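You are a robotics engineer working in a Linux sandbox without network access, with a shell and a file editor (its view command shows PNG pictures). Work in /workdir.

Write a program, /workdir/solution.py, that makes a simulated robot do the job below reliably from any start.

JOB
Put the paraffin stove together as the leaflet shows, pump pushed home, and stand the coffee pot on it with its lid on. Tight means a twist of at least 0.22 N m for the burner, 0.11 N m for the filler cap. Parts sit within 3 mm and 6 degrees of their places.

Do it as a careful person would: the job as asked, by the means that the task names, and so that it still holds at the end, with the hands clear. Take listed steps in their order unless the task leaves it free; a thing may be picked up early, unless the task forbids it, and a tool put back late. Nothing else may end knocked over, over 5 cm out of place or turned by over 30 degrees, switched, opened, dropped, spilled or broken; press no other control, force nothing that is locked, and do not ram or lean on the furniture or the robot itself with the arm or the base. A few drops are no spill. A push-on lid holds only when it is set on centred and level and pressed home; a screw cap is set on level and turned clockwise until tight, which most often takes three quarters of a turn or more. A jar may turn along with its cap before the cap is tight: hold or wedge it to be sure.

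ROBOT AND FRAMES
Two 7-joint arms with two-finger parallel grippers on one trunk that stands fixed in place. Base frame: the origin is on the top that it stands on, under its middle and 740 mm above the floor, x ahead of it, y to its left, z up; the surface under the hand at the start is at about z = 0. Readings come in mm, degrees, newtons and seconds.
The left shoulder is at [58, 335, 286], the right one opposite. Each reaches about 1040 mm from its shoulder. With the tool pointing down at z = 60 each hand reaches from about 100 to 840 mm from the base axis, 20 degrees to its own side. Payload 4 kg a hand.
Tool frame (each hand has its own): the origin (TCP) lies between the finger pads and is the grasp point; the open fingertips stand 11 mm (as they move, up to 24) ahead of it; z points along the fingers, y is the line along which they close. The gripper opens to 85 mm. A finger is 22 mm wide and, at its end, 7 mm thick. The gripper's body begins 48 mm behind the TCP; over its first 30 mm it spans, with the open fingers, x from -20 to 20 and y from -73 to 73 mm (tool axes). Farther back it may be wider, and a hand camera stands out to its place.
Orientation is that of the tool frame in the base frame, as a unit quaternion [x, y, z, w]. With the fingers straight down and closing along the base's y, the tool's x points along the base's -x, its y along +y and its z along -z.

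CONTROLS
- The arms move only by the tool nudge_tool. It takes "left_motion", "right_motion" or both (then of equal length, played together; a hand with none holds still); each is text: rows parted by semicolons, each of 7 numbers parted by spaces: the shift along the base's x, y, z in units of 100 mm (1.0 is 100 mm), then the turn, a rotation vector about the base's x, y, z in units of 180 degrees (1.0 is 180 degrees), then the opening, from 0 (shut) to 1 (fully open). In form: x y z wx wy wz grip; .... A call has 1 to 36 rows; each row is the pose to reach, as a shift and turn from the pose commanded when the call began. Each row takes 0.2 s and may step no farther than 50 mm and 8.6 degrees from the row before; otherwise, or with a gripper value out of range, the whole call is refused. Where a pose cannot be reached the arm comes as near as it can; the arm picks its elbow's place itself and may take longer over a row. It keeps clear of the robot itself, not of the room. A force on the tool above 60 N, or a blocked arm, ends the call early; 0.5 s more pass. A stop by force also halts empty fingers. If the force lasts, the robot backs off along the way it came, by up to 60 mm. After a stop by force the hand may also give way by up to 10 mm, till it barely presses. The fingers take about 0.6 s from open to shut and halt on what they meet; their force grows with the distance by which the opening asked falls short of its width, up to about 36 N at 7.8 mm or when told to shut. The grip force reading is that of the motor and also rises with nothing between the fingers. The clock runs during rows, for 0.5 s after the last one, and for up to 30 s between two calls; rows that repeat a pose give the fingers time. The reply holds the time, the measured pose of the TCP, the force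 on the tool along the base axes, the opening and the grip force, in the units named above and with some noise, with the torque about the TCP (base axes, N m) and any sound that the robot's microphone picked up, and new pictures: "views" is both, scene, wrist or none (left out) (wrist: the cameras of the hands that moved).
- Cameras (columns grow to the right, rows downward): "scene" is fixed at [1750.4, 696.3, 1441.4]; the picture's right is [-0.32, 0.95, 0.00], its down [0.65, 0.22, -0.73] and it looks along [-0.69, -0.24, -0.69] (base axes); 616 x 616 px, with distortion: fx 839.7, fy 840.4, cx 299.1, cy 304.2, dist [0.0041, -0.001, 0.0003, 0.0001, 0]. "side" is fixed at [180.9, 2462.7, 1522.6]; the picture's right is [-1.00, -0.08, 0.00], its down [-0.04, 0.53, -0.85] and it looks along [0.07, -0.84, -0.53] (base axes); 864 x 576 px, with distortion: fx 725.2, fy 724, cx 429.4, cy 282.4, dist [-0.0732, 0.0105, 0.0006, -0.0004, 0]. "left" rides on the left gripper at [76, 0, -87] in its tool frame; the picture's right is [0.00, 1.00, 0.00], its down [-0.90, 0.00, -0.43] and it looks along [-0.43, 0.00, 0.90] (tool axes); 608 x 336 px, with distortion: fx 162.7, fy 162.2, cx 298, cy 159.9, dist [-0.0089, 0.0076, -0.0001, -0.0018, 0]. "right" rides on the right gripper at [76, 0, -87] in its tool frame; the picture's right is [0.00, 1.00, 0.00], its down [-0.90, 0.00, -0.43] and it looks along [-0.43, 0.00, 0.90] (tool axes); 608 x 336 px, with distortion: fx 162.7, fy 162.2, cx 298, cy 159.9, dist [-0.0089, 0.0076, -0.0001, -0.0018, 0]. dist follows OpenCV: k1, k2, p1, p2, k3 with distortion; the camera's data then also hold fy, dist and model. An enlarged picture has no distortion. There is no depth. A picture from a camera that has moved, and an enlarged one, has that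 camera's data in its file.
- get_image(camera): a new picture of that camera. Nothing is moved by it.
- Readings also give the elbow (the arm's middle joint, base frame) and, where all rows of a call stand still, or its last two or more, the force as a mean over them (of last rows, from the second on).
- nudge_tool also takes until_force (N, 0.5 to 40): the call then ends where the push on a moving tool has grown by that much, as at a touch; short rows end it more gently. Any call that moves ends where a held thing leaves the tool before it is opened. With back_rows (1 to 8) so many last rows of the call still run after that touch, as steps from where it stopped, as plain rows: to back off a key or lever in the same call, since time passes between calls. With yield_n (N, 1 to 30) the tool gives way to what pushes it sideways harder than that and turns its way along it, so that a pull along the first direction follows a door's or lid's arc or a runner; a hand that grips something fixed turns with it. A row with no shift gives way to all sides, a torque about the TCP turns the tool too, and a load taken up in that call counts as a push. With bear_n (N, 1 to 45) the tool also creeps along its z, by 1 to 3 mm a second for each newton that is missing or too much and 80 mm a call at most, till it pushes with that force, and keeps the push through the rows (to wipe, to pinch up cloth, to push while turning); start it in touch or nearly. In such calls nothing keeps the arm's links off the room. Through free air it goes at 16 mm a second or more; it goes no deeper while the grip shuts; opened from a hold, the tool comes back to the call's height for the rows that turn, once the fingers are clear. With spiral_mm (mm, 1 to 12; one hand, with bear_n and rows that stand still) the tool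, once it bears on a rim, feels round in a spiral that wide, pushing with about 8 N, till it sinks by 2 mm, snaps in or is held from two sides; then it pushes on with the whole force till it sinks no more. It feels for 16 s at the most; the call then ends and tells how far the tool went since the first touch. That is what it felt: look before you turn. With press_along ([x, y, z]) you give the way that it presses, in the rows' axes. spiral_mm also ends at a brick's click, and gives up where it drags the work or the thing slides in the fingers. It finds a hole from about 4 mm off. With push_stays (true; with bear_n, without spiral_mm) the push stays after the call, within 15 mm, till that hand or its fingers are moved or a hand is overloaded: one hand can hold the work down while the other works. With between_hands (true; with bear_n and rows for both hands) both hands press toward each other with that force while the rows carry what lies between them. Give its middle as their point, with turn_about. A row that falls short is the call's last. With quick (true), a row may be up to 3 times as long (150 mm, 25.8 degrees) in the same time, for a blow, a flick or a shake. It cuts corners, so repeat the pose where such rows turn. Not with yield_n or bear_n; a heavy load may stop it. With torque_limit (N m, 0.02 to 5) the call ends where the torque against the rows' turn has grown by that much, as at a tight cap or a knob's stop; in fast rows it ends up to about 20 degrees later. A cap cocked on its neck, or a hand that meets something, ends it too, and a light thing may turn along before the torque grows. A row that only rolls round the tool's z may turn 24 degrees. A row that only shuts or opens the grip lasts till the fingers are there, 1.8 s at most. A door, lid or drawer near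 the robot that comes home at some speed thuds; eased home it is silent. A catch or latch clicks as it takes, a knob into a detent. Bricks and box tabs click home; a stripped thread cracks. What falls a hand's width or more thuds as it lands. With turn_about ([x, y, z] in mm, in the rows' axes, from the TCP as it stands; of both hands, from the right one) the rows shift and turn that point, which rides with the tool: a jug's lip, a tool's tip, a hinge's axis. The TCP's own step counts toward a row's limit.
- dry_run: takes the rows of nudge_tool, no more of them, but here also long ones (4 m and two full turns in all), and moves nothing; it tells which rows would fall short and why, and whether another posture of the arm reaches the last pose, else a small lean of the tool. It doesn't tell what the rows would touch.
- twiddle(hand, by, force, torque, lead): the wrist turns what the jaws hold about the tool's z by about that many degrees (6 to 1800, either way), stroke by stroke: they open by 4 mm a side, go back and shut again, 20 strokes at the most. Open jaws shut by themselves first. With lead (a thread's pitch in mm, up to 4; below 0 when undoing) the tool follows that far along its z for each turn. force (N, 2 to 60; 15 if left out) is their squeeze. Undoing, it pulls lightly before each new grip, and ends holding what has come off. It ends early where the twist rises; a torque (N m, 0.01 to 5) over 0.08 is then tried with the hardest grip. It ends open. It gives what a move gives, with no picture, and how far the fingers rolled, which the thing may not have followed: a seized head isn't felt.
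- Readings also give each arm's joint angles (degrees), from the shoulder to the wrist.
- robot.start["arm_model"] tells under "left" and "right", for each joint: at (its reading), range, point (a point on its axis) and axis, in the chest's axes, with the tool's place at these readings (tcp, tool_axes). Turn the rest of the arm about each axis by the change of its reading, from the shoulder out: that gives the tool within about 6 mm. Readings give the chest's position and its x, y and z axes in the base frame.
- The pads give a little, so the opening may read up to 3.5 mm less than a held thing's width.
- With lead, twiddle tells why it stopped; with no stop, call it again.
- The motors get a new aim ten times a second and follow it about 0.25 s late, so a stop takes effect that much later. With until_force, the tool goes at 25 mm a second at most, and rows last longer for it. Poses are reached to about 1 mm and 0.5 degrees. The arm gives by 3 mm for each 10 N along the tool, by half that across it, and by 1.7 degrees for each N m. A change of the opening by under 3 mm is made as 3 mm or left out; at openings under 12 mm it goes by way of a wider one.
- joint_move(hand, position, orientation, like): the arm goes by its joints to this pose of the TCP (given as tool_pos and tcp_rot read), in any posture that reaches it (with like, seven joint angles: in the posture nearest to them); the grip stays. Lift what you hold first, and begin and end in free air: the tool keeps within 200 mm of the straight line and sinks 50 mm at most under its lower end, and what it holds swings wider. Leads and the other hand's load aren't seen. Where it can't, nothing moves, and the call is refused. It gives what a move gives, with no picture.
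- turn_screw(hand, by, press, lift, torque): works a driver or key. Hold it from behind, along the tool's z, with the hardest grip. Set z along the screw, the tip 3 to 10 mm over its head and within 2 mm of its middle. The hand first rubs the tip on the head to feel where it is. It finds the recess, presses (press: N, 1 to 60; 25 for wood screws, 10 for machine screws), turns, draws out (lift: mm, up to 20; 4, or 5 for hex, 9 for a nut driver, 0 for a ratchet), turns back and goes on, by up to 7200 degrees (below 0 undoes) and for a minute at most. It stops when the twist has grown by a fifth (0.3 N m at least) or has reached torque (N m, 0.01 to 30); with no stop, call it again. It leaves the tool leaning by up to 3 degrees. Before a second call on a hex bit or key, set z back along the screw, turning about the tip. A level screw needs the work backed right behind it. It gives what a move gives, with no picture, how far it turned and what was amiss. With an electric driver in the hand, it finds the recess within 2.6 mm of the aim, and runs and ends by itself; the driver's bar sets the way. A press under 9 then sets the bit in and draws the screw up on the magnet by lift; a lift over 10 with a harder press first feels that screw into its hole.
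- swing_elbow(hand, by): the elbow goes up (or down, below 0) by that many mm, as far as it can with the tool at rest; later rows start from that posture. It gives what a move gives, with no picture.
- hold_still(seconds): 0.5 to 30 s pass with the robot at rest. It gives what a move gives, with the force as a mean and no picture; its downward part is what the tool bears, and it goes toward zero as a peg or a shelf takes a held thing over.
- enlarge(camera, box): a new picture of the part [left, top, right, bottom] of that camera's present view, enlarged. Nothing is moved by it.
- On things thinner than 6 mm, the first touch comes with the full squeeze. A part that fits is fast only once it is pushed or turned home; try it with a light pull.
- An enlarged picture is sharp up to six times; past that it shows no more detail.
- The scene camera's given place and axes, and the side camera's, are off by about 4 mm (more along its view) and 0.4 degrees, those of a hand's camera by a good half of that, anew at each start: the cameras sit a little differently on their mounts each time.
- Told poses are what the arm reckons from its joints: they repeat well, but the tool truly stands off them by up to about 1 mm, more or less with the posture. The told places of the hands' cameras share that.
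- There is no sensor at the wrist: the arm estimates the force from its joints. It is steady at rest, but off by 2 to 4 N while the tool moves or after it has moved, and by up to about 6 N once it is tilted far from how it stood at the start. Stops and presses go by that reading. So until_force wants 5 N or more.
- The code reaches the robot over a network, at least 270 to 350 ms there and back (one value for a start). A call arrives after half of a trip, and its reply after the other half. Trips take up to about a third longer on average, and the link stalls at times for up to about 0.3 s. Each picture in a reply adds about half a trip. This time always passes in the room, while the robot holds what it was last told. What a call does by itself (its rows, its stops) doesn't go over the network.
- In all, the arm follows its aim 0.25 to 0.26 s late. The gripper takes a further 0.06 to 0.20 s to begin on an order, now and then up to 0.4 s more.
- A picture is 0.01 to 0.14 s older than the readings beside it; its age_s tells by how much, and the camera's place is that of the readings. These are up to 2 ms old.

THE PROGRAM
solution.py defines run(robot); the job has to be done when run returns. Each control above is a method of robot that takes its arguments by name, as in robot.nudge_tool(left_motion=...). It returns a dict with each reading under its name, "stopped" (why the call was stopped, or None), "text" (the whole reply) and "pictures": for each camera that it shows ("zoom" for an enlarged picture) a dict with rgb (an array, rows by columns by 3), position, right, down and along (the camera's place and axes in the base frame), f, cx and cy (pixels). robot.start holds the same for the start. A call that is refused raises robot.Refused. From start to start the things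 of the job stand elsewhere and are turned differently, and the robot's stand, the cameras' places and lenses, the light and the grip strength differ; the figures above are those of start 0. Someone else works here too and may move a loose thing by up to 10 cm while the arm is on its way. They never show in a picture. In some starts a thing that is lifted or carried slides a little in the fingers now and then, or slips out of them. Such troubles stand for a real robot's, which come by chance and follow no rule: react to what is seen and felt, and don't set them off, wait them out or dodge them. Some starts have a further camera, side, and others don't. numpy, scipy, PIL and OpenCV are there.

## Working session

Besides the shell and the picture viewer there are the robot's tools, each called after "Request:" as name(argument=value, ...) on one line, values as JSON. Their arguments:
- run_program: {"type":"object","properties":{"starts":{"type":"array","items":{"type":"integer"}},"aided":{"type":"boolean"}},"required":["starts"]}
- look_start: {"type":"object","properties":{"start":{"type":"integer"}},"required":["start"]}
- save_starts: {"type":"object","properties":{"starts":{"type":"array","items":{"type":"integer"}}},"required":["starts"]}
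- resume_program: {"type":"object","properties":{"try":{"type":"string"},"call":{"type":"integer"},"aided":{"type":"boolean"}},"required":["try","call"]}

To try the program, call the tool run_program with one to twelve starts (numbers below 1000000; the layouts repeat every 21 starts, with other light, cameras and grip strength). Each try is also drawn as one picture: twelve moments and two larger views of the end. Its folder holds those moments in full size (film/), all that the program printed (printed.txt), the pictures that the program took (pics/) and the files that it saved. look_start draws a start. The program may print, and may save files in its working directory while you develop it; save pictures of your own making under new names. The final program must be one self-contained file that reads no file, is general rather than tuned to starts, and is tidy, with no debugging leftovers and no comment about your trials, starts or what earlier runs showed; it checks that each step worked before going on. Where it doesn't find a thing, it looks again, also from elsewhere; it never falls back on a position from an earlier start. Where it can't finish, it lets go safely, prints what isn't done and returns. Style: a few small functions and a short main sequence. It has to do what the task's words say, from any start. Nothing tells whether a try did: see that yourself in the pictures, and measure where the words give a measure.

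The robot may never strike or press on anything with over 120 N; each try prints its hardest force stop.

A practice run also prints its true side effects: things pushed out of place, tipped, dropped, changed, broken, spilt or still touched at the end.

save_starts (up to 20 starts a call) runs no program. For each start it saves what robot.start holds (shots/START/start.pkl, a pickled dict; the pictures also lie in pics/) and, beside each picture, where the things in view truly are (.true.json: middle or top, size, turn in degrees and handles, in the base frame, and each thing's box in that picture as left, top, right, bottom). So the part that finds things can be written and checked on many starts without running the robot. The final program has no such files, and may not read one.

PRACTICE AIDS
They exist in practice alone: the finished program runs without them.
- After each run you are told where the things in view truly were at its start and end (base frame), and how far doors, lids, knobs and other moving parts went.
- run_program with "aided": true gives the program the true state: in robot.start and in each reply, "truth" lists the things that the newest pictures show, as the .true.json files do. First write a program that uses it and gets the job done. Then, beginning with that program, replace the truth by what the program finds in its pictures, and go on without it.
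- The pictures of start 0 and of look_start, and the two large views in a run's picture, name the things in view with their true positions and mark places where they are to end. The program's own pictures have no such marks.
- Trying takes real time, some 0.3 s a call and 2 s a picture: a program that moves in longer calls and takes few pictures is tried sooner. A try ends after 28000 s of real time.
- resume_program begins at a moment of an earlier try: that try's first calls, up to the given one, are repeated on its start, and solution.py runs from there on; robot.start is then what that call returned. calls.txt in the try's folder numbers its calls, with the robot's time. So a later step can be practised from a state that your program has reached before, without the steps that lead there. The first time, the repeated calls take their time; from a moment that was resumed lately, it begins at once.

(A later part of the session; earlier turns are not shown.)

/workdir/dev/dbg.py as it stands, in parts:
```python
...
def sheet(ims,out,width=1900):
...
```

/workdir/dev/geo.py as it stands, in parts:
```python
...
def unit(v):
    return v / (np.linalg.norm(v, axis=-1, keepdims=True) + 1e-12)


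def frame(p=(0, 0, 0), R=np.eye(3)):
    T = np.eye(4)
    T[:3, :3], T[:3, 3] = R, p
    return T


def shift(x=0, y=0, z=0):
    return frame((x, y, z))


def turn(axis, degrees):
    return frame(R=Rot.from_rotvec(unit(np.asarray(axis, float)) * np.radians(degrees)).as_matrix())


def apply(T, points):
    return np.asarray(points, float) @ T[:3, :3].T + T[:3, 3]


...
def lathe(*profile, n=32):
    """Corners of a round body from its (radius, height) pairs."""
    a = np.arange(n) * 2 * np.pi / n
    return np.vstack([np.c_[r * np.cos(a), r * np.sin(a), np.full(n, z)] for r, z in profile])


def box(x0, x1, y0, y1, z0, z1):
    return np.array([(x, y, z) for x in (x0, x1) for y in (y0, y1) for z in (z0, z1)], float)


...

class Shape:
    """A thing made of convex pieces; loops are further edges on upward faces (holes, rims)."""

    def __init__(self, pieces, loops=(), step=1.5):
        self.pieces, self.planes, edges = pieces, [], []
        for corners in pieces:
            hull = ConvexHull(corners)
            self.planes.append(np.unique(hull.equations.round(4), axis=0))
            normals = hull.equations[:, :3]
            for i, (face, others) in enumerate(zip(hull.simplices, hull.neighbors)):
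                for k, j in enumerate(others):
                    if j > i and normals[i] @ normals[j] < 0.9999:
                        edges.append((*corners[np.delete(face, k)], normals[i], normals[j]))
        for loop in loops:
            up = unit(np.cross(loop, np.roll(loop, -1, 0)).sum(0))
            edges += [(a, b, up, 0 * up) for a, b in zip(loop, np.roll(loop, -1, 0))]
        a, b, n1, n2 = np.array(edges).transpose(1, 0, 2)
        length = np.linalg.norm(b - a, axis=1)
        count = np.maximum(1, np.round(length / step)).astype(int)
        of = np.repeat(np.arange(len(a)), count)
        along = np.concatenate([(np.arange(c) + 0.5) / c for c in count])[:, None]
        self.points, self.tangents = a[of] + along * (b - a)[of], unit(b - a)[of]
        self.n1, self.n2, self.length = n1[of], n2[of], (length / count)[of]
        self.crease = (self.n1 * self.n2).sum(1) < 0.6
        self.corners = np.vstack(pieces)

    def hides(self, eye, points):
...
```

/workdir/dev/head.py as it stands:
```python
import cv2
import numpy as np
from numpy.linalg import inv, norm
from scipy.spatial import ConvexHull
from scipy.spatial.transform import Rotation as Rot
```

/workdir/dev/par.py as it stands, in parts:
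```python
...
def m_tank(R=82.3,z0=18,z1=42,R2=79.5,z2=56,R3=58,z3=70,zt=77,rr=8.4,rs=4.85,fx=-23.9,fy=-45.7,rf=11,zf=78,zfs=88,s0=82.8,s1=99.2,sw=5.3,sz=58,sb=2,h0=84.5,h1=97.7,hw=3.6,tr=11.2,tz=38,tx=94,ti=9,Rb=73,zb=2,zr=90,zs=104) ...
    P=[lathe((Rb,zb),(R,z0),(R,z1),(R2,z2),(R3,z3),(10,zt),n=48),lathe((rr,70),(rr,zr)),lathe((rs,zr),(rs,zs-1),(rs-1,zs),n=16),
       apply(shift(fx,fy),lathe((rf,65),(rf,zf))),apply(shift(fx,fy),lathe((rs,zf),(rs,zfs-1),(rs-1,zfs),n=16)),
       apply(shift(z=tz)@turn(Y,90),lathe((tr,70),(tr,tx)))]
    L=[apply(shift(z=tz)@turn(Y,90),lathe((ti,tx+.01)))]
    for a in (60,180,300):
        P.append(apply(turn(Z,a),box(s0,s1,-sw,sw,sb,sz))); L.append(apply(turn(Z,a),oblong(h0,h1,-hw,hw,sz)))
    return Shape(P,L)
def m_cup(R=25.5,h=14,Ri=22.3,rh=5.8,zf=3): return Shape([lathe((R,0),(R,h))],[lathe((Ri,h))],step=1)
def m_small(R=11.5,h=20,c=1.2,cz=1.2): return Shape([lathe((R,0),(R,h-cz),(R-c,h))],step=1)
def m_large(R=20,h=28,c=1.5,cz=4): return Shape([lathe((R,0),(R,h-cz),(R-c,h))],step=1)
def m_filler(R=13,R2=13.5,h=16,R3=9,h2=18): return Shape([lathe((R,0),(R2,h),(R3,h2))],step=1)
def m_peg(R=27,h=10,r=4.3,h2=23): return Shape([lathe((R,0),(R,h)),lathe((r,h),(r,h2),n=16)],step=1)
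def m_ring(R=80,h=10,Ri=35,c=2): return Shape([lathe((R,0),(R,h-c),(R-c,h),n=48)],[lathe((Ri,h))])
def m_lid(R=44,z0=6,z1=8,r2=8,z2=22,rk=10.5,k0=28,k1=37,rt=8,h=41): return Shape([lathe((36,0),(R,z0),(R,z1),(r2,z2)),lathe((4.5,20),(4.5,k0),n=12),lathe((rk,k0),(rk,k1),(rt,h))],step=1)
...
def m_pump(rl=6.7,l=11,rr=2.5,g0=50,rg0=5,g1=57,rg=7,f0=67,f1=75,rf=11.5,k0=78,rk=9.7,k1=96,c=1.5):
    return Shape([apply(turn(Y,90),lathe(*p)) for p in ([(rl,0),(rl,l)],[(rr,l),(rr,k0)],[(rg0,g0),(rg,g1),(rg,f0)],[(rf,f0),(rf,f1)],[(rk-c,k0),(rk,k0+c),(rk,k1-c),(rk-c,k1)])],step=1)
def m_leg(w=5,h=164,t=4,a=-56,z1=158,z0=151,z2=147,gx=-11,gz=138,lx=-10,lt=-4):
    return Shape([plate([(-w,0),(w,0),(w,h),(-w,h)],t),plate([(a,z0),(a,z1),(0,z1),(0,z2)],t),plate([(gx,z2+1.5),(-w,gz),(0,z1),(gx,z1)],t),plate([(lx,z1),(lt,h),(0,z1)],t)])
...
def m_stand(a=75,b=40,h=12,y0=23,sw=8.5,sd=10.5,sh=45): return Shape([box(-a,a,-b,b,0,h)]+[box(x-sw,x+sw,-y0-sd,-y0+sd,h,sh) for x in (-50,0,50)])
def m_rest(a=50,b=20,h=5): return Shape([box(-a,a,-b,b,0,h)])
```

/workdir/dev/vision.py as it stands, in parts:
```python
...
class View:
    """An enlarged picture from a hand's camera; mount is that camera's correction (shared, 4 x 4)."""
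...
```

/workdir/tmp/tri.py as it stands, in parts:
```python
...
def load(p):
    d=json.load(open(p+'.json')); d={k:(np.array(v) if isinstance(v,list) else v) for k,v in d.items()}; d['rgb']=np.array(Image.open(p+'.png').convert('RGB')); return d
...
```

View /workdir/tmp/a.png

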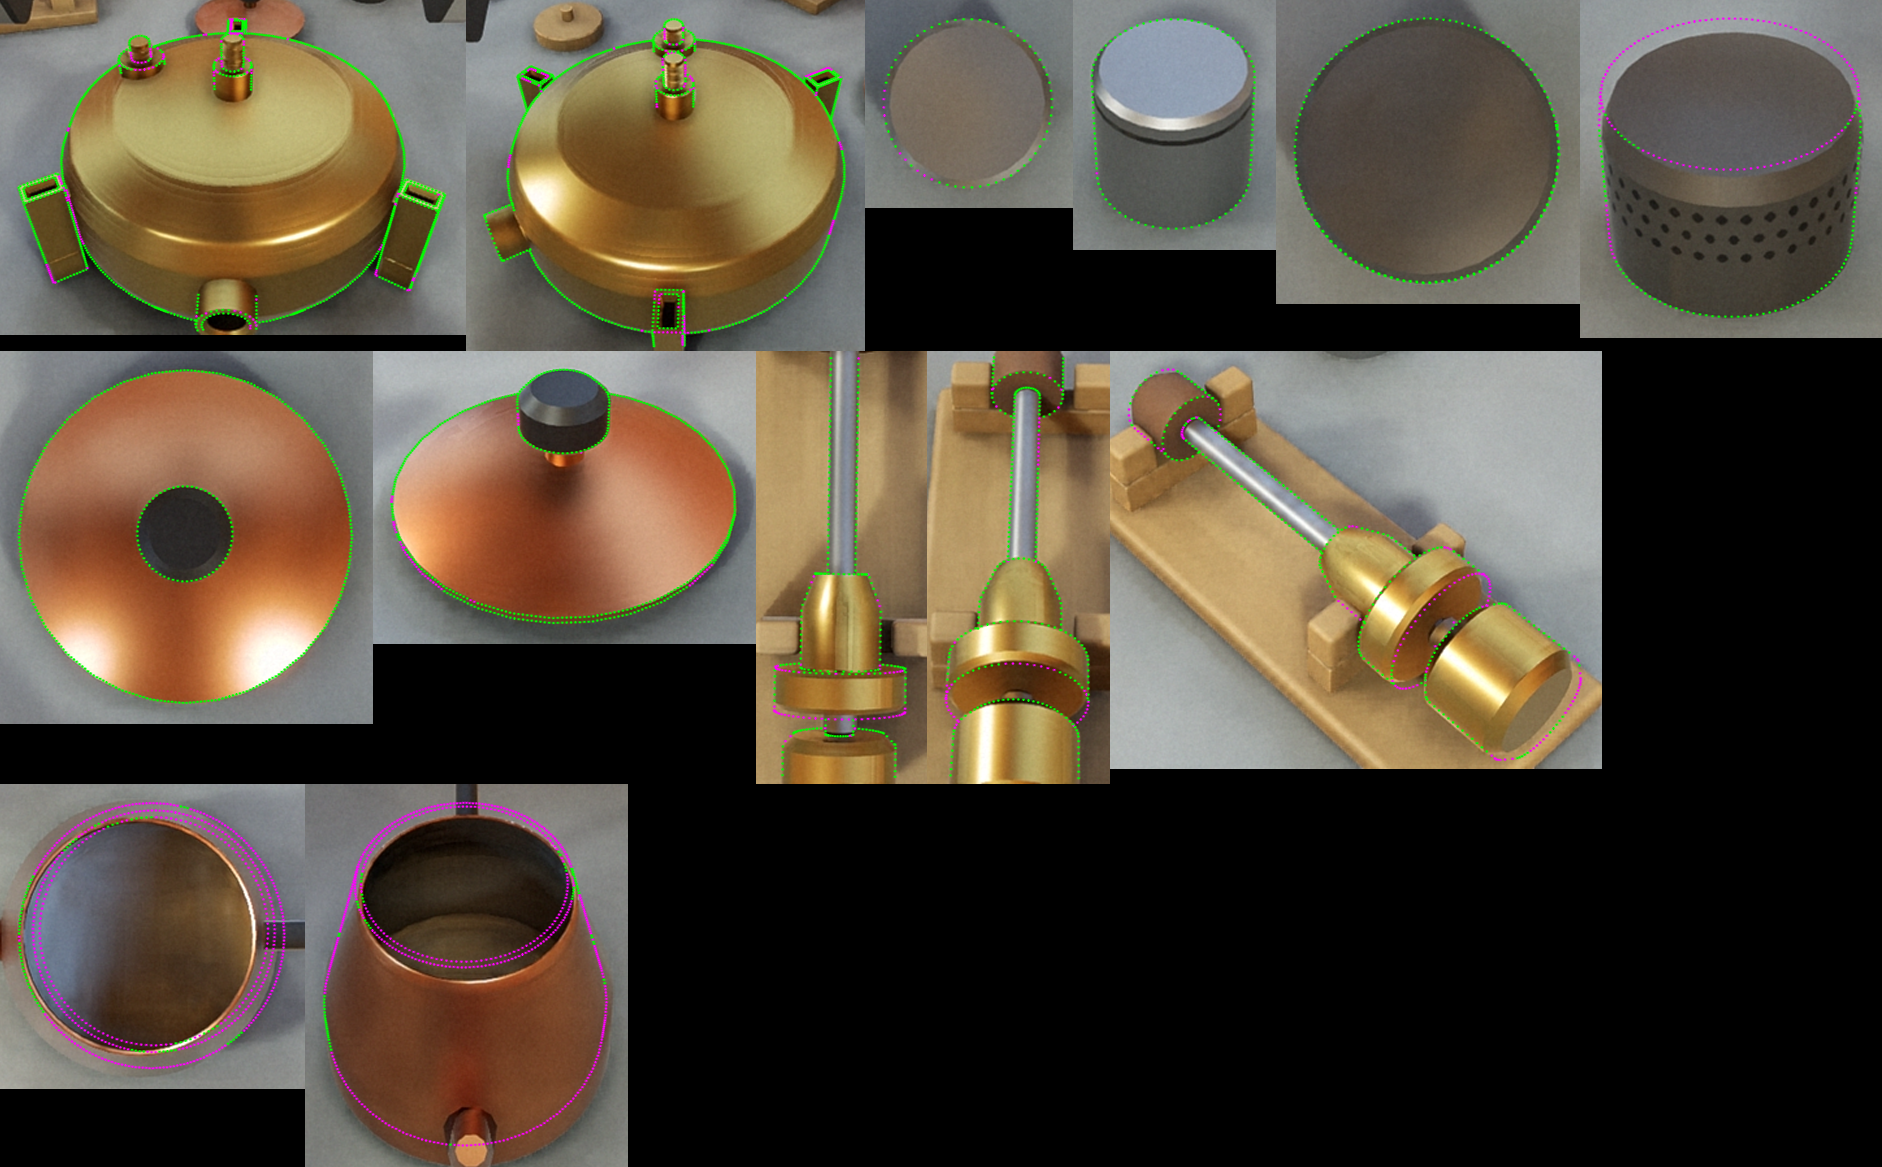

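```bash
cd /workdir; python3 - <<'E'
s=open('dev/geo.py').read()
s=s.replace('''        self.pieces, self.planes, edges = pieces, [], []
        for corners in pieces:
            hull = ConvexHull(corners)
''','''        self.pieces, self.planes, edges, skin = pieces, [], [], []
        for corners in pieces:
            hull = ConvexHull(corners)
            skin += [surface_points(*corners[face]) for face in hull.simplices]
''')
s=s.replace('''        self.corners = np.vstack(pieces)
''','''        self.corners, self.skin = np.vstack(pieces), thinned(np.vstack(skin), 4)
''')
s=s.replace('''class Shape:''','''def surface_points(a, b, c):
    n = int(max(norm(b - a), norm(c - a), norm(c - b)) / 4) + 1
    i, j = np.triu_indices(n + 1)
    return a + np.outer(i / n, b - a) + np.outer(1 - j / n, c - a)


def thinned(points, cell):
    return points[np.unique(np.floor(points / cell), axis=0, return_index=True)[1]]


class Shape:''')
open('dev/geo.py','w').write(s)
s=open('dev/head.py').read().replace('import ConvexHull','import ConvexHull, cKDTree'); open('dev/head.py','w').write(s)
E
cat > dev/motion.py <<'E'
# ---------------------------------------------------------------- the robot and its moves

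DOWN = frame(R=np.diag([-1.0, 1, -1]))
FULL = 85.0
MAX_SPIN = np.radians(160)


class Failed(Exception):
    """A step could not be done."""


def fingertip(opening):
    """How far the fingertips stand ahead of the TCP."""
    return np.sqrt(57.15 ** 2 - (opening / 2 - 5.5) ** 2) - 32.85


def hand_spheres(opening):
    """The gripper, its camera and the wrist as rows of x, y, z, radius in the tool frame."""
    tip, y = fingertip(opening), opening / 2
    finger = [(x, y + 3.5, tip - z, 3.5) for x in (-8, 0, 8) for z in (3, 11, 19)]
    finger += [(x, y + r, tip - z, r) for x in (-4, 4) for z, r in ((28, 8), (38, 10), (52, 13))]
    finger += [(0, 0.6 * y + 27, -48, 14), (0, 27, -65, 20), (0, 53, -68, 20), (0, 40, -92, 26), (72, 14, -100, 22)]
    body = [(0, 0, -68, 22), (0, 0, -112, 42), (50, 0, -120, 28), (0, 0, -165, 62)]
    body += [(0, 0, z, 48) for z in (-220, -265, -310)]
    return np.array(finger + [(x, -y, z, r) for x, y, z, r in finger] + body, float)


def finger_shape(opening):
    """The fingers and the palm, as far as they block the hand's camera."""
    tip, y = fingertip(opening), opening / 2
    finger = np.vstack([box(-11.5, 11.5, y - 0.5, y + 8, tip - 1, tip + 0.5), box(-14, 14, y - 0.5, y + 14, tip - 38, tip - 20)])
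    link = np.vstack([box(-15, 15, y - 1, y + 18, tip - 40, tip - 30), box(-21, 21, 5, 73, -80, -60)])
    mirror = np.array([1, -1, 1])
    return Shape([finger, finger * mirror, link, link * mirror, box(-32, 32, -45, 45, -90, -52)], step=50)


def ball_points(spheres):
    a = np.arange(60)
    z = 1 - (2 * a + 1) / 60
    ball = np.c_[np.sqrt(1 - z * z) * np.cos(2.4 * a), np.sqrt(1 - z * z) * np.sin(2.4 * a), z]
    return (spheres[:, None, :3] + spheres[:, None, 3:] * ball).reshape(-1, 3)


def chain(a, b, radius, count):
    return np.c_[np.linspace(a, b, count), np.full(count, radius)]


def between(A, B, fraction):
    swing = Rot.from_matrix(B[:3, :3] @ A[:3, :3].T).as_rotvec()
    return frame(A[:3, 3] + fraction * (B[:3, 3] - A[:3, 3]), Rot.from_rotvec(fraction * swing).as_matrix() @ A[:3, :3])


def apart(A, B):
    """Distance (mm) and angle (degrees) between two poses."""
    return norm(A[:3, 3] - B[:3, 3]), np.degrees(Rot.from_matrix(A[:3, :3].T @ B[:3, :3]).magnitude())


def tilt(T):
    """Degrees by which the z axis of a pose (or of each of an array of poses) is off the vertical."""
    return np.degrees(np.arccos(np.minimum(1, np.abs(T[..., 2, 2]))))


class Hand:
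    """One arm. Its free moves are planned in states: the wrist's radius, bearing and height from the shoulder,
    the hand's spin against that bearing (0 with the camera outward) and the hand's lean."""

    def __init__(self, cell, side):
        self.cell, self.side, self.mount = cell, side, np.eye(4)
        self.held, self.in_hand, self.grip, self.parked = None, None, FULL, False
        model = cell.reading["arm_model"][side]
        shoulder, elbow, wrist = np.array(model["point"])[[1, 3, 5]]
        self.shoulder = shoulder + cell.reading["chest position"]
        self.upper, self.fore, self.length = norm(elbow - shoulder), norm(wrist - elbow), norm(model["tcp"] - wrist)
        self.outward = np.sign(self.shoulder[1])
        picture = cell.reading["pictures"][side]
        self.camera = inv(self.pose) @ View(picture, self.mount).told

    def read(self, name):
        return np.array(self.cell.reading[f"{self.side}_{name}"], float)

    @property
    def pose(self):
        return frame(self.read("tool_pos"), Rot.from_quat(self.read("tcp_rot")).as_matrix())

    @property
    def other(self):
        return next(hand for hand in self.cell.hands if hand is not self)

    def states(self, poses):
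        z = poses[:, :3, 2]
        wrist = poses[:, :3, 3] - self.length * z - self.shoulder
        lean = unit(np.cross(-Z, z)) * np.arccos(np.clip(-z[:, 2:], -1, 1))
        level = Rot.from_rotvec(-lean).apply(poses[:, :3, 0])
        heading, bearing = np.arctan2(level[:, 1], level[:, 0]), np.arctan2(wrist[:, 1], wrist[:, 0])
        spin = (heading - bearing + np.pi) % (2 * np.pi) - np.pi
        lean = Rot.from_rotvec(-heading[:, None] * Z).apply(lean)
        return np.c_[norm(wrist[:, :2], axis=1), bearing, wrist[:, 2], spin, lean[:, :2]]

    def poses(self, states):
        radius, bearing, height, spin = states[:, :4].T
        R = Rot.from_rotvec((bearing + spin)[:, None] * Z) * Rot.from_rotvec(np.c_[states[:, 4:], 0 * spin])
        poses = np.tile(np.eye(4), (len(states), 1, 1))
        poses[:, :3, :3] = R.as_matrix() * [1, -1, -1]
        wrist = self.shoulder + np.c_[radius * np.cos(bearing), radius * np.sin(bearing), height]
        poses[:, :3, 3] = wrist + self.length * poses[:, :3, 2]
        return poses

    def joints_of(self, poses):
        """Wrist and elbow (taken as up) for each pose, and the wrist's distance from the shoulder."""
        wrist = poses[:, :3, 3] - self.length * poses[:, :3, 2]
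        span = norm(wrist - self.shoulder, axis=1, keepdims=True)
        u = (wrist - self.shoulder) / span
        a = np.clip((span ** 2 + self.upper ** 2 - self.fore ** 2) / (2 * span), 0, self.upper)
        return wrist, self.shoulder + a * u + np.sqrt(self.upper ** 2 - a ** 2) * unit(Z - u * u[:, 2:]), span[:, 0]

    def strain(self, poses):
        """How awkward each pose is for the joints; infinite where it is out of reach."""
        wrist, elbow, span = self.joints_of(poses)
        radius, bearing, _, spin = self.states(poses)[:, :4].T
        bend = np.degrees(np.arccos(np.clip((unit(wrist - elbow) * poses[:, :3, 2]).sum(1), -1, 1)))
        limit = self.upper + self.fore
        over = lambda value, start, scale: np.maximum(0, value - start) / scale
        strain = (over(span, limit - 70, 30) + over(-span, -310, 30) + over(-bend, -25, 12) + over(bend, 100, 10)
                  + over(np.abs(spin), 2.2, 0.5) + over(np.abs(bearing), 1.7, 0.4) + over(-radius, -200, 50))
        fits = (span < limit - 10) & (span > 255) & (bend < 113) & (np.abs(spin) < MAX_SPIN) & (np.abs(bearing) < 2.6)
        return np.where(fits & (radius > 110), strain, np.inf)

    def spheres(self, poses, opening, load=False):
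        """The hand, the arm and (with load) what it holds, as spheres in the base frame for each pose."""
        local = hand_spheres(opening)
        if load and self.held:
            skin = thinned(apply(self.in_hand, self.held.shape.skin), 14)
            local = np.vstack([local, np.c_[skin, np.full(len(skin), 5)]])
        wrist, elbow, _ = self.joints_of(poses)
        arm = [wrist + f * (elbow - wrist) for f in (0.25, 0.5, 0.75, 1)]
        arm += [elbow + f * (self.shoulder - elbow) for f in (0.2, 0.4, 0.6)]
        centres = local[:, :3] @ poses[:, :3, :3].transpose(0, 2, 1) + poses[:, None, :3, 3]
        return np.concatenate([centres, np.stack(arm, 1)], 1), np.r_[local[:, 3], np.full(len(arm), 48)]

    def body_points(self):
        """Points on the arm as it stands now."""
        centres, radii = self.spheres(self.pose[None], self.grip, True)
        wrist, elbow = self.joints_of(self.pose[None])[0][0], self.read("elbow")
        return ball_points(np.vstack([np.c_[centres[0], radii][:-7], chain(wrist, elbow, 50, 8), chain(elbow, self.shoulder, 50, 10)]))

    def clearance(self, poses, obstacles, opening=None, load=False):
        """The least gap (mm, up to 40) to the obstacles and the wall at each pose; below 0 where it meets the table."""
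        centres, radii = self.spheres(poses, self.grip if opening is None else opening, load)
        gaps = np.empty(centres.shape[:2])
        for group in (radii < 15, radii >= 15):
            gaps[:, group] = obstacles.query(centres[:, group], distance_upper_bound=radii[group].max() + 40)[0]
        if self.cell.wall is not None:
            gaps = np.minimum(gaps, self.cell.wall[2] - centres[..., :2] @ self.cell.wall[:2])
        height = centres[..., 2] - radii
        gaps = np.minimum(gaps - radii, np.where(radii > 4, height, np.where(height < 0.5, -1, 40)))
        return np.minimum(gaps.min(1), 40)

    def route(self, goal):
        """Poses along a clear way to the goal, or None."""
        obstacles = self.cell.obstacles(self.held, extra=self.other.body_points())
        start, end = self.states(np.array([self.pose, goal]))
        if abs(start[3]) > 2.4 and start[3] * self.outward * self.read("joint angles")[6] > 0:
            start[3] -= 2 * np.pi * np.sign(start[3])
        at_ends = self.clearance(np.array([self.pose, goal]), obstacles, load=True)
        best = (-np.inf, None)
        for vias in self.detours(start, end):
            poses = self.poses(self.sweep([start, *vias, end]))
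            span = self.joints_of(poses)[2]
            if span.max() > self.upper + self.fore - 5 or span.min() < 247:
                continue
            from_ends = norm(poses[:, None, :3, 3] - poses[[0, -1], :3, 3], axis=2)
            wanted = np.minimum(30, (at_ends - 1 + 0.15 * from_ends).min(1))
            gaps = self.clearance(poses, obstacles, load=True)
            if (gaps >= wanted).all():
                return poses[1:]
            if (gaps >= np.minimum(10, wanted - 1)).all() and (gaps - wanted).min() > best[0]:
                best = (gaps - wanted).min(), poses[1:]
        return best[1]

    def detours(self, start, end):
        """Lists of states to pass through: none, then ever higher ones, then ones at other radii."""
        def raised(state, height, radius=None):
            state = state.copy()
            state[2] = min(600, max(state[2], height - self.shoulder[2] + self.length * np.cos(norm(state[4:]))))
            furthest = np.sqrt(max((self.upper + self.fore - 25) ** 2 - state[2] ** 2, 1))
            nearest = np.sqrt(max(275 ** 2 - state[2] ** 2, 130 ** 2))
            state[0] = np.clip(radius or state[0], nearest, furthest)
            return state

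        yield []
        for height in (160, 230, 300, 370, 440, 520):
            yield [raised(start, height), raised(end, height)]
        for height in (300, 400, 520):
            for radius in (400, 250, 560):
                yield [raised(start, height), raised(start, height, radius), raised(end, height, radius), raised(end, height)]
                for first in ((start, end), (end, start)):
                    spun = raised(np.r_[first[0][:3], first[1][3:]], height, radius)
                    yield [raised(start, height), spun, raised(end, height)]

    def sweep(self, corners):
        """States along straight lines between the given ones, close enough together to check for contact."""
        states = [corners[0]]
        for a, b in zip(corners, corners[1:]):
            probe = self.poses(np.linspace(a, b, 7))
            steps = np.array([apart(A, B) for A, B in zip(probe, probe[1:])]).max(0) * 6 / [20, 3.8]
            states += list(np.linspace(a, b, int(steps.max()) + 2)[1:])
        return np.array(states)

    def rows(self, poses):
        here, grip = self.pose, self.grip / FULL
        rows = [(*(T[:3, 3] - here[:3, 3]) / 100, *Rot.from_matrix(T[:3, :3] @ here[:3, :3].T).as_rotvec() / np.pi, grip) for T in poses]
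        return {f"{self.side}_motion": "; ".join(" ".join(f"{v:.5f}" for v in row) for row in rows)}

    def reaches(self, poses):
        """Whether the robot says that it can follow these poses."""
        poses = poses[np.unique(np.linspace(0, len(poses) - 1, 30).round().astype(int))]
        try:
            return "every row is in reach" in self.cell.robot.dry_run(**self.rows(poses))["text"]
        except self.cell.robot.Refused:
            return False

    def play(self, poses, **options):
        """One call of rows. Gives why it was stopped, or None."""
        self.parked = False
        return self.cell.call("nudge_tool", **self.rows(poses), **options)["stopped"]

    def line(self, goal, step=30, start=None):
        start = self.pose if start is None else start
        distance, angle = apart(start, goal)
        count = min(34, int(max(distance / step, angle / 6)) + 1)
        return np.array([between(start, goal, (i + 1) / count) for i in range(count)])

    def move(self, goal, step=30, **options):
        return self.play(self.line(goal, step), **options)

    def settle(self, goal, tolerance=0.35):
        """A straight move in free air, corrected until the tool is there."""
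        for _ in range(4):
            distance, angle = apart(self.pose, goal)
            if distance < tolerance and angle < 0.3:
                break
            if self.move(goal):
                raise Failed(f"the {self.side} hand was stopped on its way")

    def follow(self, poses):
        poses = list(poses[(len(poses) + 1) % 2::2])
        while poses:
            count = next((i for i, T in enumerate(poses[:34]) if apart(self.pose, T)[1] > 165), 34)
            if self.play(np.vstack([self.line(poses[0], 45)[:-1], poses[:count]])[:36]):
                raise Failed(f"the {self.side} hand was stopped on its way")
            poses = poses[count:]

    def travel(self, goal, then=()):
        """Goes to the goal by a clear way, provided that the poses after it are in reach too."""
        way = self.route(goal)
        if way is None or not self.reaches(np.array([*way, *then])):
            return False
        self.follow(way)
        distance, angle = apart(self.pose, goal)
        return distance < 15 and angle < 5

    def set_grip(self, opening):
        self.grip = np.clip(opening, 0, FULL)
        self.play([self.pose])
        return float(self.read("opening"))

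    def park(self):
        """Takes the hand up and outward, as far aside as the wall allows."""
        if self.parked:
            return
        bearings = self.outward * np.radians([60, 45, 30, 15, 0, -15, -30])
        poses = self.poses(np.array([(290, bearing, 440, 0, 0, 0) for bearing in bearings]))
        roomy = self.clearance(poses, self.cell.obstacles(self.held), FULL) >= 39
        if not any(self.travel(pose) for pose in poses[roomy]):
            raise Failed(f"the {self.side} arm found no way aside")
        self.parked = True

    def picture(self, box):
        reply = self.cell.call("enlarge", camera=self.side, box=[int(v) for v in box])
        view = View(reply["pictures"]["zoom"], self.mount)
        view.blockers = [(finger_shape(float(self.read("opening"))), self.pose)]
        return view

    def zoom(self, points, margin=8):
        """An enlarged picture that holds the points, with a margin in mm."""
        lens = self.cell.lenses[self.side]
        local = apply(inv(self.pose @ self.camera @ self.mount), points)
        depth = np.maximum(local[:, 2:], 30)
        pixels = lens["centre"] + lens["f"] * local[:, :2] / depth
        low, high = (pixels - lens["f"] * margin / depth).min(0), (pixels + lens["f"] * margin / depth).max(0)
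        half = lens["size"] / 2 * np.clip(((high - low) / lens["size"]).max(), 1 / 6, 1)
        middle = np.clip((low + high) / 2, half, lens["size"] - half)
        return self.picture([*(middle - half), *(middle + half)])

    def viewpoints(self, point, distance, leans):
        """Tool poses from which the camera has the point in the part of its picture that the fingers leave free."""
        aim = apply(self.camera, distance * unit(np.array([0, -0.28, 1])))
        return np.array([frame(point) @ turn(Z, yaw) @ turn(Y, lean) @ DOWN @ frame(-aim) for lean in leans for yaw in range(0, 360, 15)])


class Thing:
    def __init__(self, name, shape, pose=None):
        self.name, self.shape, self.pose = name, shape, pose


class Cell:
    """The robot's latest readings and what is known of the things around it."""

    def __init__(self, robot):
        self.robot, self.reading = robot, dict(robot.start)
        self.things, self.wall = [], None
        self.hands = [Hand(self, side) for side in ("left", "right")]
        self.lenses = {side: dict(f=p["f"], centre=np.array([p["cx"], p["cy"]]), size=np.array(p["rgb"].shape[1::-1]))
                       for side, p in robot.start["pictures"].items()}
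        trunk = [chain((0, 0, 20), (0, 0, 100), 55, 4), chain((-40, 0, 110), (50, 0, 110), 35, 4), chain((0, 0, 100), (-100, 0, 820), 30, 30)]
        trunk += [chain(hand.shoulder * [1, 1, 0], hand.shoulder, 52, 12) for hand in self.hands]
        self.trunk = ball_points(np.vstack(trunk))

    def call(self, control, **arguments):
        reply = getattr(self.robot, control)(**arguments)
        self.reading.update(reply)
        return reply

    def obstacles(self, *ignored, extra=None):
        ignored += tuple(hand.held for hand in self.hands)
        clouds = [apply(t.pose, t.shape.skin) for t in self.things if t.pose is not None and t not in ignored]
        return cKDTree(np.vstack([self.trunk, *clouds] + ([] if extra is None else [extra])))
E
cat > dev/truth.py <<'E'
def truth_world(cell, T):
    """dev only: obstacles from a table of true places"""
    def at(t,dx=0,z=0,dyaw=0): return shift(t['centre'][0],t['centre'][1],z)@turn(Z,t['yaw']+dyaw)@shift(dx)
    W={}
    for k,t in T.items():
        n=t['name']
        if n=='stove tank': W['tank']=(m_tank(R=81.7,z0=19,z1=49.7,R2=75.7,z2=62),at(t,2.5))
        elif n=='pump plunger': W['pump']=(m_pump(),at(t,-48,20,-90)); W['rest']=(m_rest(),at(t,0,0,-90))
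        elif n=='spirit cup': W['cup']=(m_cup(),at(t))
        elif n=='small burner cap': W['small']=(m_small(),at(t))
        elif n=='large burner cap': W['large']=(m_large(),at(t))
        elif n=='filler cap': W['filler']=(m_filler(),at(t))
        elif n=='burner peg': W['peg']=(m_peg(),at(t))
        elif n=='pot ring': W['ring']=(m_ring(),at(t))
        elif n=='coffee pot lid': W['lid']=(m_lid(),at(t))
        elif n=='copper coffee pot': W['pot']=(Shape([lathe((60,0),(60,30),(42,92)),box(-100,100,-8,8,20,92)]),at(t))
        elif n=='burner': W['burner']=(Shape([lathe((30,0),(30,55))]),at(t))
        elif n=='stove leg': W[k]=(m_leg(),at(t,25,16))
        elif n=='leg stand': W['stand']=(m_stand(),at(t))
        elif n=='stove leaflet': W['leaflet']=(Shape([np.vstack([box(-210,210,-97,97,0,1),box(-210,210,0,60,264,265)])],step=6),at(t))
    W={k:Thing(k,*v) for k,v in W.items()}
    cell.things=list(W.values())
    if 'burner peg' in T:
        P=at(T['burner peg']); cell.wall=np.r_[P[:2,1],P[:2,1]@P[:2,3]+575]
    return W
E
python3 - <<'E'
import pickle,numpy as np
A=pickle.load(open('/workdir/tmp/allth.pkl','rb'))
for s,T in A.items(): print(s,[n for n in ('burner peg','stove leaflet','leg stand','pump rest') if n not in T],end='; ')
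E
cat > dev/lib.py <<'E'
for _f in ('head','geo','vision','motion','dbg'): exec(open(f'/workdir/dev/{_f}.py').read())
E
cat > dev/e1.py <<'E'
def run(robot):
    cell=Cell(robot); out=[]
    T={}
    def note():
        for t in cell.reading.get('truth',[]):
            k=t['name']+(str(t['centre']) if t['name']=='stove leg' else ''); T[k]=t
    note()
    def shot(hand,tag,box):
        r=cell.call('enlarge',camera=hand.side,box=box); note()
        out.append(dict(r['pictures']['zoom'],tag=tag,side=hand.side,tool=hand.pose,opening=float(hand.read('opening')),joints=hand.read('joint angles')))
    for h in cell.hands:
        p=h.pose; p[2,3]=440; h.move(p)
    for h in cell.hands:
        p=h.pose
        shot(h,'wide',[0,0,608,336])
        h.move(p@shift(z=-h.length)@turn(Y,-25)@shift(z=h.length)@shift(z=-20))
        shot(h,'wide',[0,0,608,336])
        h.move(p)
    W=truth_world(cell,T)
    t0=time.time()
    for h in cell.hands: h.park()
    for h in cell.hands:
        for x,y in ((130,560),(430,600),(730,560),(760,220),(430,250),(130,200)) if h.side=='left' else ((130,-100),(430,-80),(760,-100),(700,-400),(430,-420),(200,-420)):
            if cell.wall is not None and cell.wall[:2]@[x,y]>cell.wall[2]-150: continue
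            P=h.viewpoints((x,y,0),540,(-25,-10,5,20,35))
            cost=h.strain(P); ok=np.isfinite(cost)&(P[:,2,3]>300); P,cost=P[ok],cost[ok]
            cl=h.clearance(P,cell.obstacles(extra=h.other.body_points()))
            eye=(P@h.camera)[:,:3,3]
            cost=cost+np.where(cl<30,99,0)+np.array([apart(h.pose,p)[1] for p in P])/90+norm(eye[:,:2]-[x,y],axis=1)/150
            for i in np.argsort(cost)[:6]:
                if cost[i]<50 and h.travel(P[i]): shot(h,'survey',[146,28,450,196]); print(h.side,x,y,'cost %.1f'%cost[i],h.read('joint angles'),np.round(apart(h.pose,P[i]),1)); break
                print('  fail',h.side,x,y,cost[i])
            else: print('NO VIEW',x,y)
        h.park()
    print('real',time.time()-t0,'cpu',time.process_time())
    pickle.dump(dict(pics=out,truth=T,start={k:v for k,v in robot.start.items() if k!='pictures'}),open('survey.pkl','wb'))
E
cat > dev/mk.sh <<'E'
cd /workdir/dev; cat head.py geo.py vision.py motion.py dbg.py par.py truth.py $1 > ../solution.py
E
sh dev/mk.sh e1.py
```

```text
0 ['leg stand']; 1 []; 2 ['pump rest']; 3 []; 4 ['pump rest']; 5 ['leg stand']; 6 []; 7 []; 8 []; 9 []; 10 []; 11 []; 12 ['stove leaflet']; 13 ['stove leaflet', 'pump rest']; 14 []; 15 []; 16 []; 17 ['burner peg']; 18 []; 19 ['stove leaflet']; 20 ['leg stand']; 
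```

Request:
run_program(starts=[0,12], aided=true)

```text
start 0: the program ran to its end; ended at 63 s after 43 calls; force stops 0; side effects: none; picture: runs/007_start0/film.png
truly, at the start (base frame, mm): stove tank middle [403.0, 166.0, 52.0], turned -133.0 degrees; pump plunger middle [76.0, 101.0, 20.0], turned -41.0 degrees; spirit cup middle [248.0, 300.0, 7.0], turned 10.0 degrees; small burner cap middle [189.0, 192.0, 10.0], turned 76.0 degrees; large burner cap middle [145.0, 245.0, 14.0], turned 88.0 degrees; stove leg middle [532.0, 258.0, 99.0], turned 131.0 degrees; stove leg middle [570.0, 290.0, 99.0], turned 131.0 degrees; stove leg middle [608.0, 323.0, 99.0], turned 131.0 degrees; pot ring middle [644.0, 503.0, 5.0], turned 38.0 degrees; copper coffee pot middle [80.0, -123.0, 46.0], turned 43.0 degrees; coffee pot lid middle [257.0, -14.0, 21.0], turned -116.0 degrees; filler cap middle [282.0, 452.0, 9.0], turned -176.0 degrees; burner middle [537.0, 418.0, 20.0], turned 13.0 degrees; stove leaflet middle [399.0, -204.0, 133.0], turned -139.0 degrees; pump rest middle [77.0, 101.0, 11.0], turned -132.0 degrees; burner peg middle [382.0, 389.0, 12.0], turned -135.0 degrees
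truly, at the end (base frame, mm): stove tank middle [403.0, 166.0, 52.0], turned -133.0 degrees; pump plunger middle [76.0, 101.0, 20.0], turned -41.0 degrees; spirit cup middle [248.0, 300.0, 7.0], turned 10.0 degrees; small burner cap middle [189.0, 192.0, 10.0], turned 76.0 degrees; large burner cap middle [145.0, 245.0, 14.0], turned 88.0 degrees; stove leg middle [532.0, 258.0, 99.0], turned 131.0 degrees; stove leg middle [570.0, 290.0, 99.0], turned 131.0 degrees; stove leg middle [608.0, 323.0, 99.0], turned 131.0 degrees; pot ring middle [644.0, 503.0, 5.0], turned 38.0 degrees; copper coffee pot middle [80.0, -123.0, 46.0], turned 43.0 degrees; coffee pot lid middle [257.0, -14.0, 21.0], turned -116.0 degrees; filler cap middle [282.0, 452.0, 9.0], turned -176.0 degrees; burner middle [537.0, 418.0, 20.0], turned 13.0 degrees; stove leaflet middle [399.0, -204.0, 133.0], turned -139.0 degrees
left 130 560 cost 0.6 [-30.7 -19.8  26.3  94.9   9.   98.1  -2.3] [0.8 0.4]
left 430 600 cost 0.3 [-18.8  14.5  21.7  65.3  -3.6  96.4 -20.9] [1.3 0.2]
left 730 560 cost 0.9 [  1.3  27.7  16.1  52.4   3.6  84.  -32.9] [1.4 0.2]
left 760 220 cost 1.0 [ 23.5  26.4   6.8  54.3   7.7  82.6 -32.9] [1.6 0.2]
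left 430 250 cost 0.5 [ 20.6   3.6   5.3  77.7   2.1  94.5 -30.3] [1.1 0.3]
left 130 200 cost 1.7 [  33.6  -21.9  -22.1   95.8   -3.2  105.3 -100.1] [1.4 0.1]
right 130 -100 cost 0.4 [ 63.7 -12.5 -14.2  91.7   1.7  98.3 -62.5] [0.6 0.3]
right 430 -80 cost 0.3 [ 42.8  12.5   9.3  67.3  -0.7  95.7 -18.5] [0.9 0.5]
real 41.34774661064148 cpu 2.146464006

start 12: the program ran to its end; ended at 66 s after 51 calls; force stops 0; side effects: none; picture: runs/007_start12/film.png
truly, at the start (base frame, mm): stove tank middle [464.0, -3.0, 52.0], turned -98.0 degrees; pump plunger middle [684.0, -231.0, 20.0], turned 85.0 degrees; spirit cup middle [640.0, -121.0, 7.0], turned 157.0 degrees; small burner cap middle [445.0, -201.0, 10.0], turned -49.0 degrees; large burner cap middle [548.0, 147.0, 14.0], turned 110.0 degrees; stove leg middle [252.0, 76.0, 99.0], turned -70.0 degrees; stove leg middle [205.0, 59.0, 99.0], turned -70.0 degrees; stove leg middle [158.0, 41.0, 99.0], turned -70.0 degrees; pot ring middle [169.0, -161.0, 5.0], turned -82.0 degrees; copper coffee pot middle [960.0, -34.0, 46.0], turned 94.0 degrees; coffee pot lid middle [668.0, 59.0, 21.0], turned 121.0 degrees; filler cap middle [402.0, 269.0, 9.0], turned -135.0 degrees; burner middle [148.0, -175.0, 23.0], turned -77.0 degrees; pump rest middle [683.0, -230.0, 11.0], turned -6.0 degrees; burner peg middle [305.0, -105.0, 12.0], turned 0.0 degrees; leg stand middle [207.0, 53.0, 23.0], turned 20.0 degrees
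truly, at the end (base frame, mm): stove tank middle [464.0, -3.0, 52.0], turned -98.0 degrees; pump plunger middle [684.0, -231.0, 20.0], turned 85.0 degrees; spirit cup middle [640.0, -121.0, 7.0], turned 157.0 degrees; small burner cap middle [445.0, -201.0, 10.0], turned -49.0 degrees; large burner cap middle [548.0, 147.0, 14.0], turned 110.0 degrees; stove leg middle [252.0, 76.0, 99.0], turned -70.0 degrees; stove leg middle [205.0, 59.0, 99.0], turned -70.0 degrees; stove leg middle [158.0, 41.0, 99.0], turned -70.0 degrees; pot ring middle [169.0, -161.0, 5.0], turned -82.0 degrees; copper coffee pot middle [960.0, -34.0, 46.0], turned 94.0 degrees; coffee pot lid middle [668.0, 59.0, 21.0], turned 121.0 degrees; filler cap middle [402.0, 269.0, 9.0], turned -135.0 degrees; burner middle [148.0, -175.0, 23.0], turned -77.0 degrees
left 760 220 cost 0.9 [ 16.6  21.9   5.4  61.    2.1  77.8 -11.9] [1.3 0.1]
left 430 250 cost 0.5 [ 17.3   2.4   3.6  79.2   1.3  93.2 -13.6] [1.5 0.4]
left 130 200 cost 1.9 [ 23.9  -8.1  -5.7  91.1  -5.7 105.6 -30.7] [0.8 0.3]
right 130 -100 cost 0.4 [-17.8 -32.5 -46.1  90.1 -22.1 107.6 -32.6] [0.9 0.5]
right 430 -80 cost 0.3 [-101.7  -27.  -100.3   64.4  -27.1  103.3   -8.8] [1.4 0.3]
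right 760 -100 cost 0.9 [-134.2  -35.9 -112.4   53.7  -41.6   88.6   19.6] [0.6 0.1]
right 700 -400 cost 0.6 [-161.9  -24.9 -113.6   69.2  -40.1   88.3   56.1] [1.1 0.3]
right 430 -420 cost 0.5 [-141.2  -12.2 -103.5   76.2  -16.1   97.5   49.4] [1.1 0.2]
right 200 -420 cost 1.7 [-133.    33.2 -138.7   94.1   18.1  108.8   71.1] [0.3 0.4]
real 48.217644691467285 cpu 1.936746955
```

```bash
cd /workdir; ls runs
```

```text
003_start1
004_start1
005_start1
006_start1
007_start0
007_start12
```

```bash
cd /workdir; cat > tmp/v.py <<'E'
exec(open('dev/lib.py').read())
d=pickle.load(open('runs/007_start12/survey.pkl','rb'))
sheet([np.ascontiguousarray(p['rgb'][::-1,::-1,::-1]) for p in d['pics']][:12],'tmp/a.png')
print([p['f'] for p in d['pics']], d['truth'].keys())
E
python3 tmp/v.py
```

```text
[160.6, 160.6, 160.6, 160.6, 320.4, 320.4, 320.4, 320.4, 320.4, 320.4, 320.4, 320.4, 320.4] dict_keys(['stove tank', 'pump plunger', 'spirit cup', 'small burner cap', 'large burner cap', 'stove leg[252.0, 76.0, 99.0]', 'stove leg[205.0, 59.0, 99.0]', 'stove leg[158.0, 41.0, 99.0]', 'pot ring', 'copper coffee pot', 'coffee pot lid', 'filler cap', 'burner', 'pump rest', 'burner peg', 'leg stand', 'stove leaflet'])
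```

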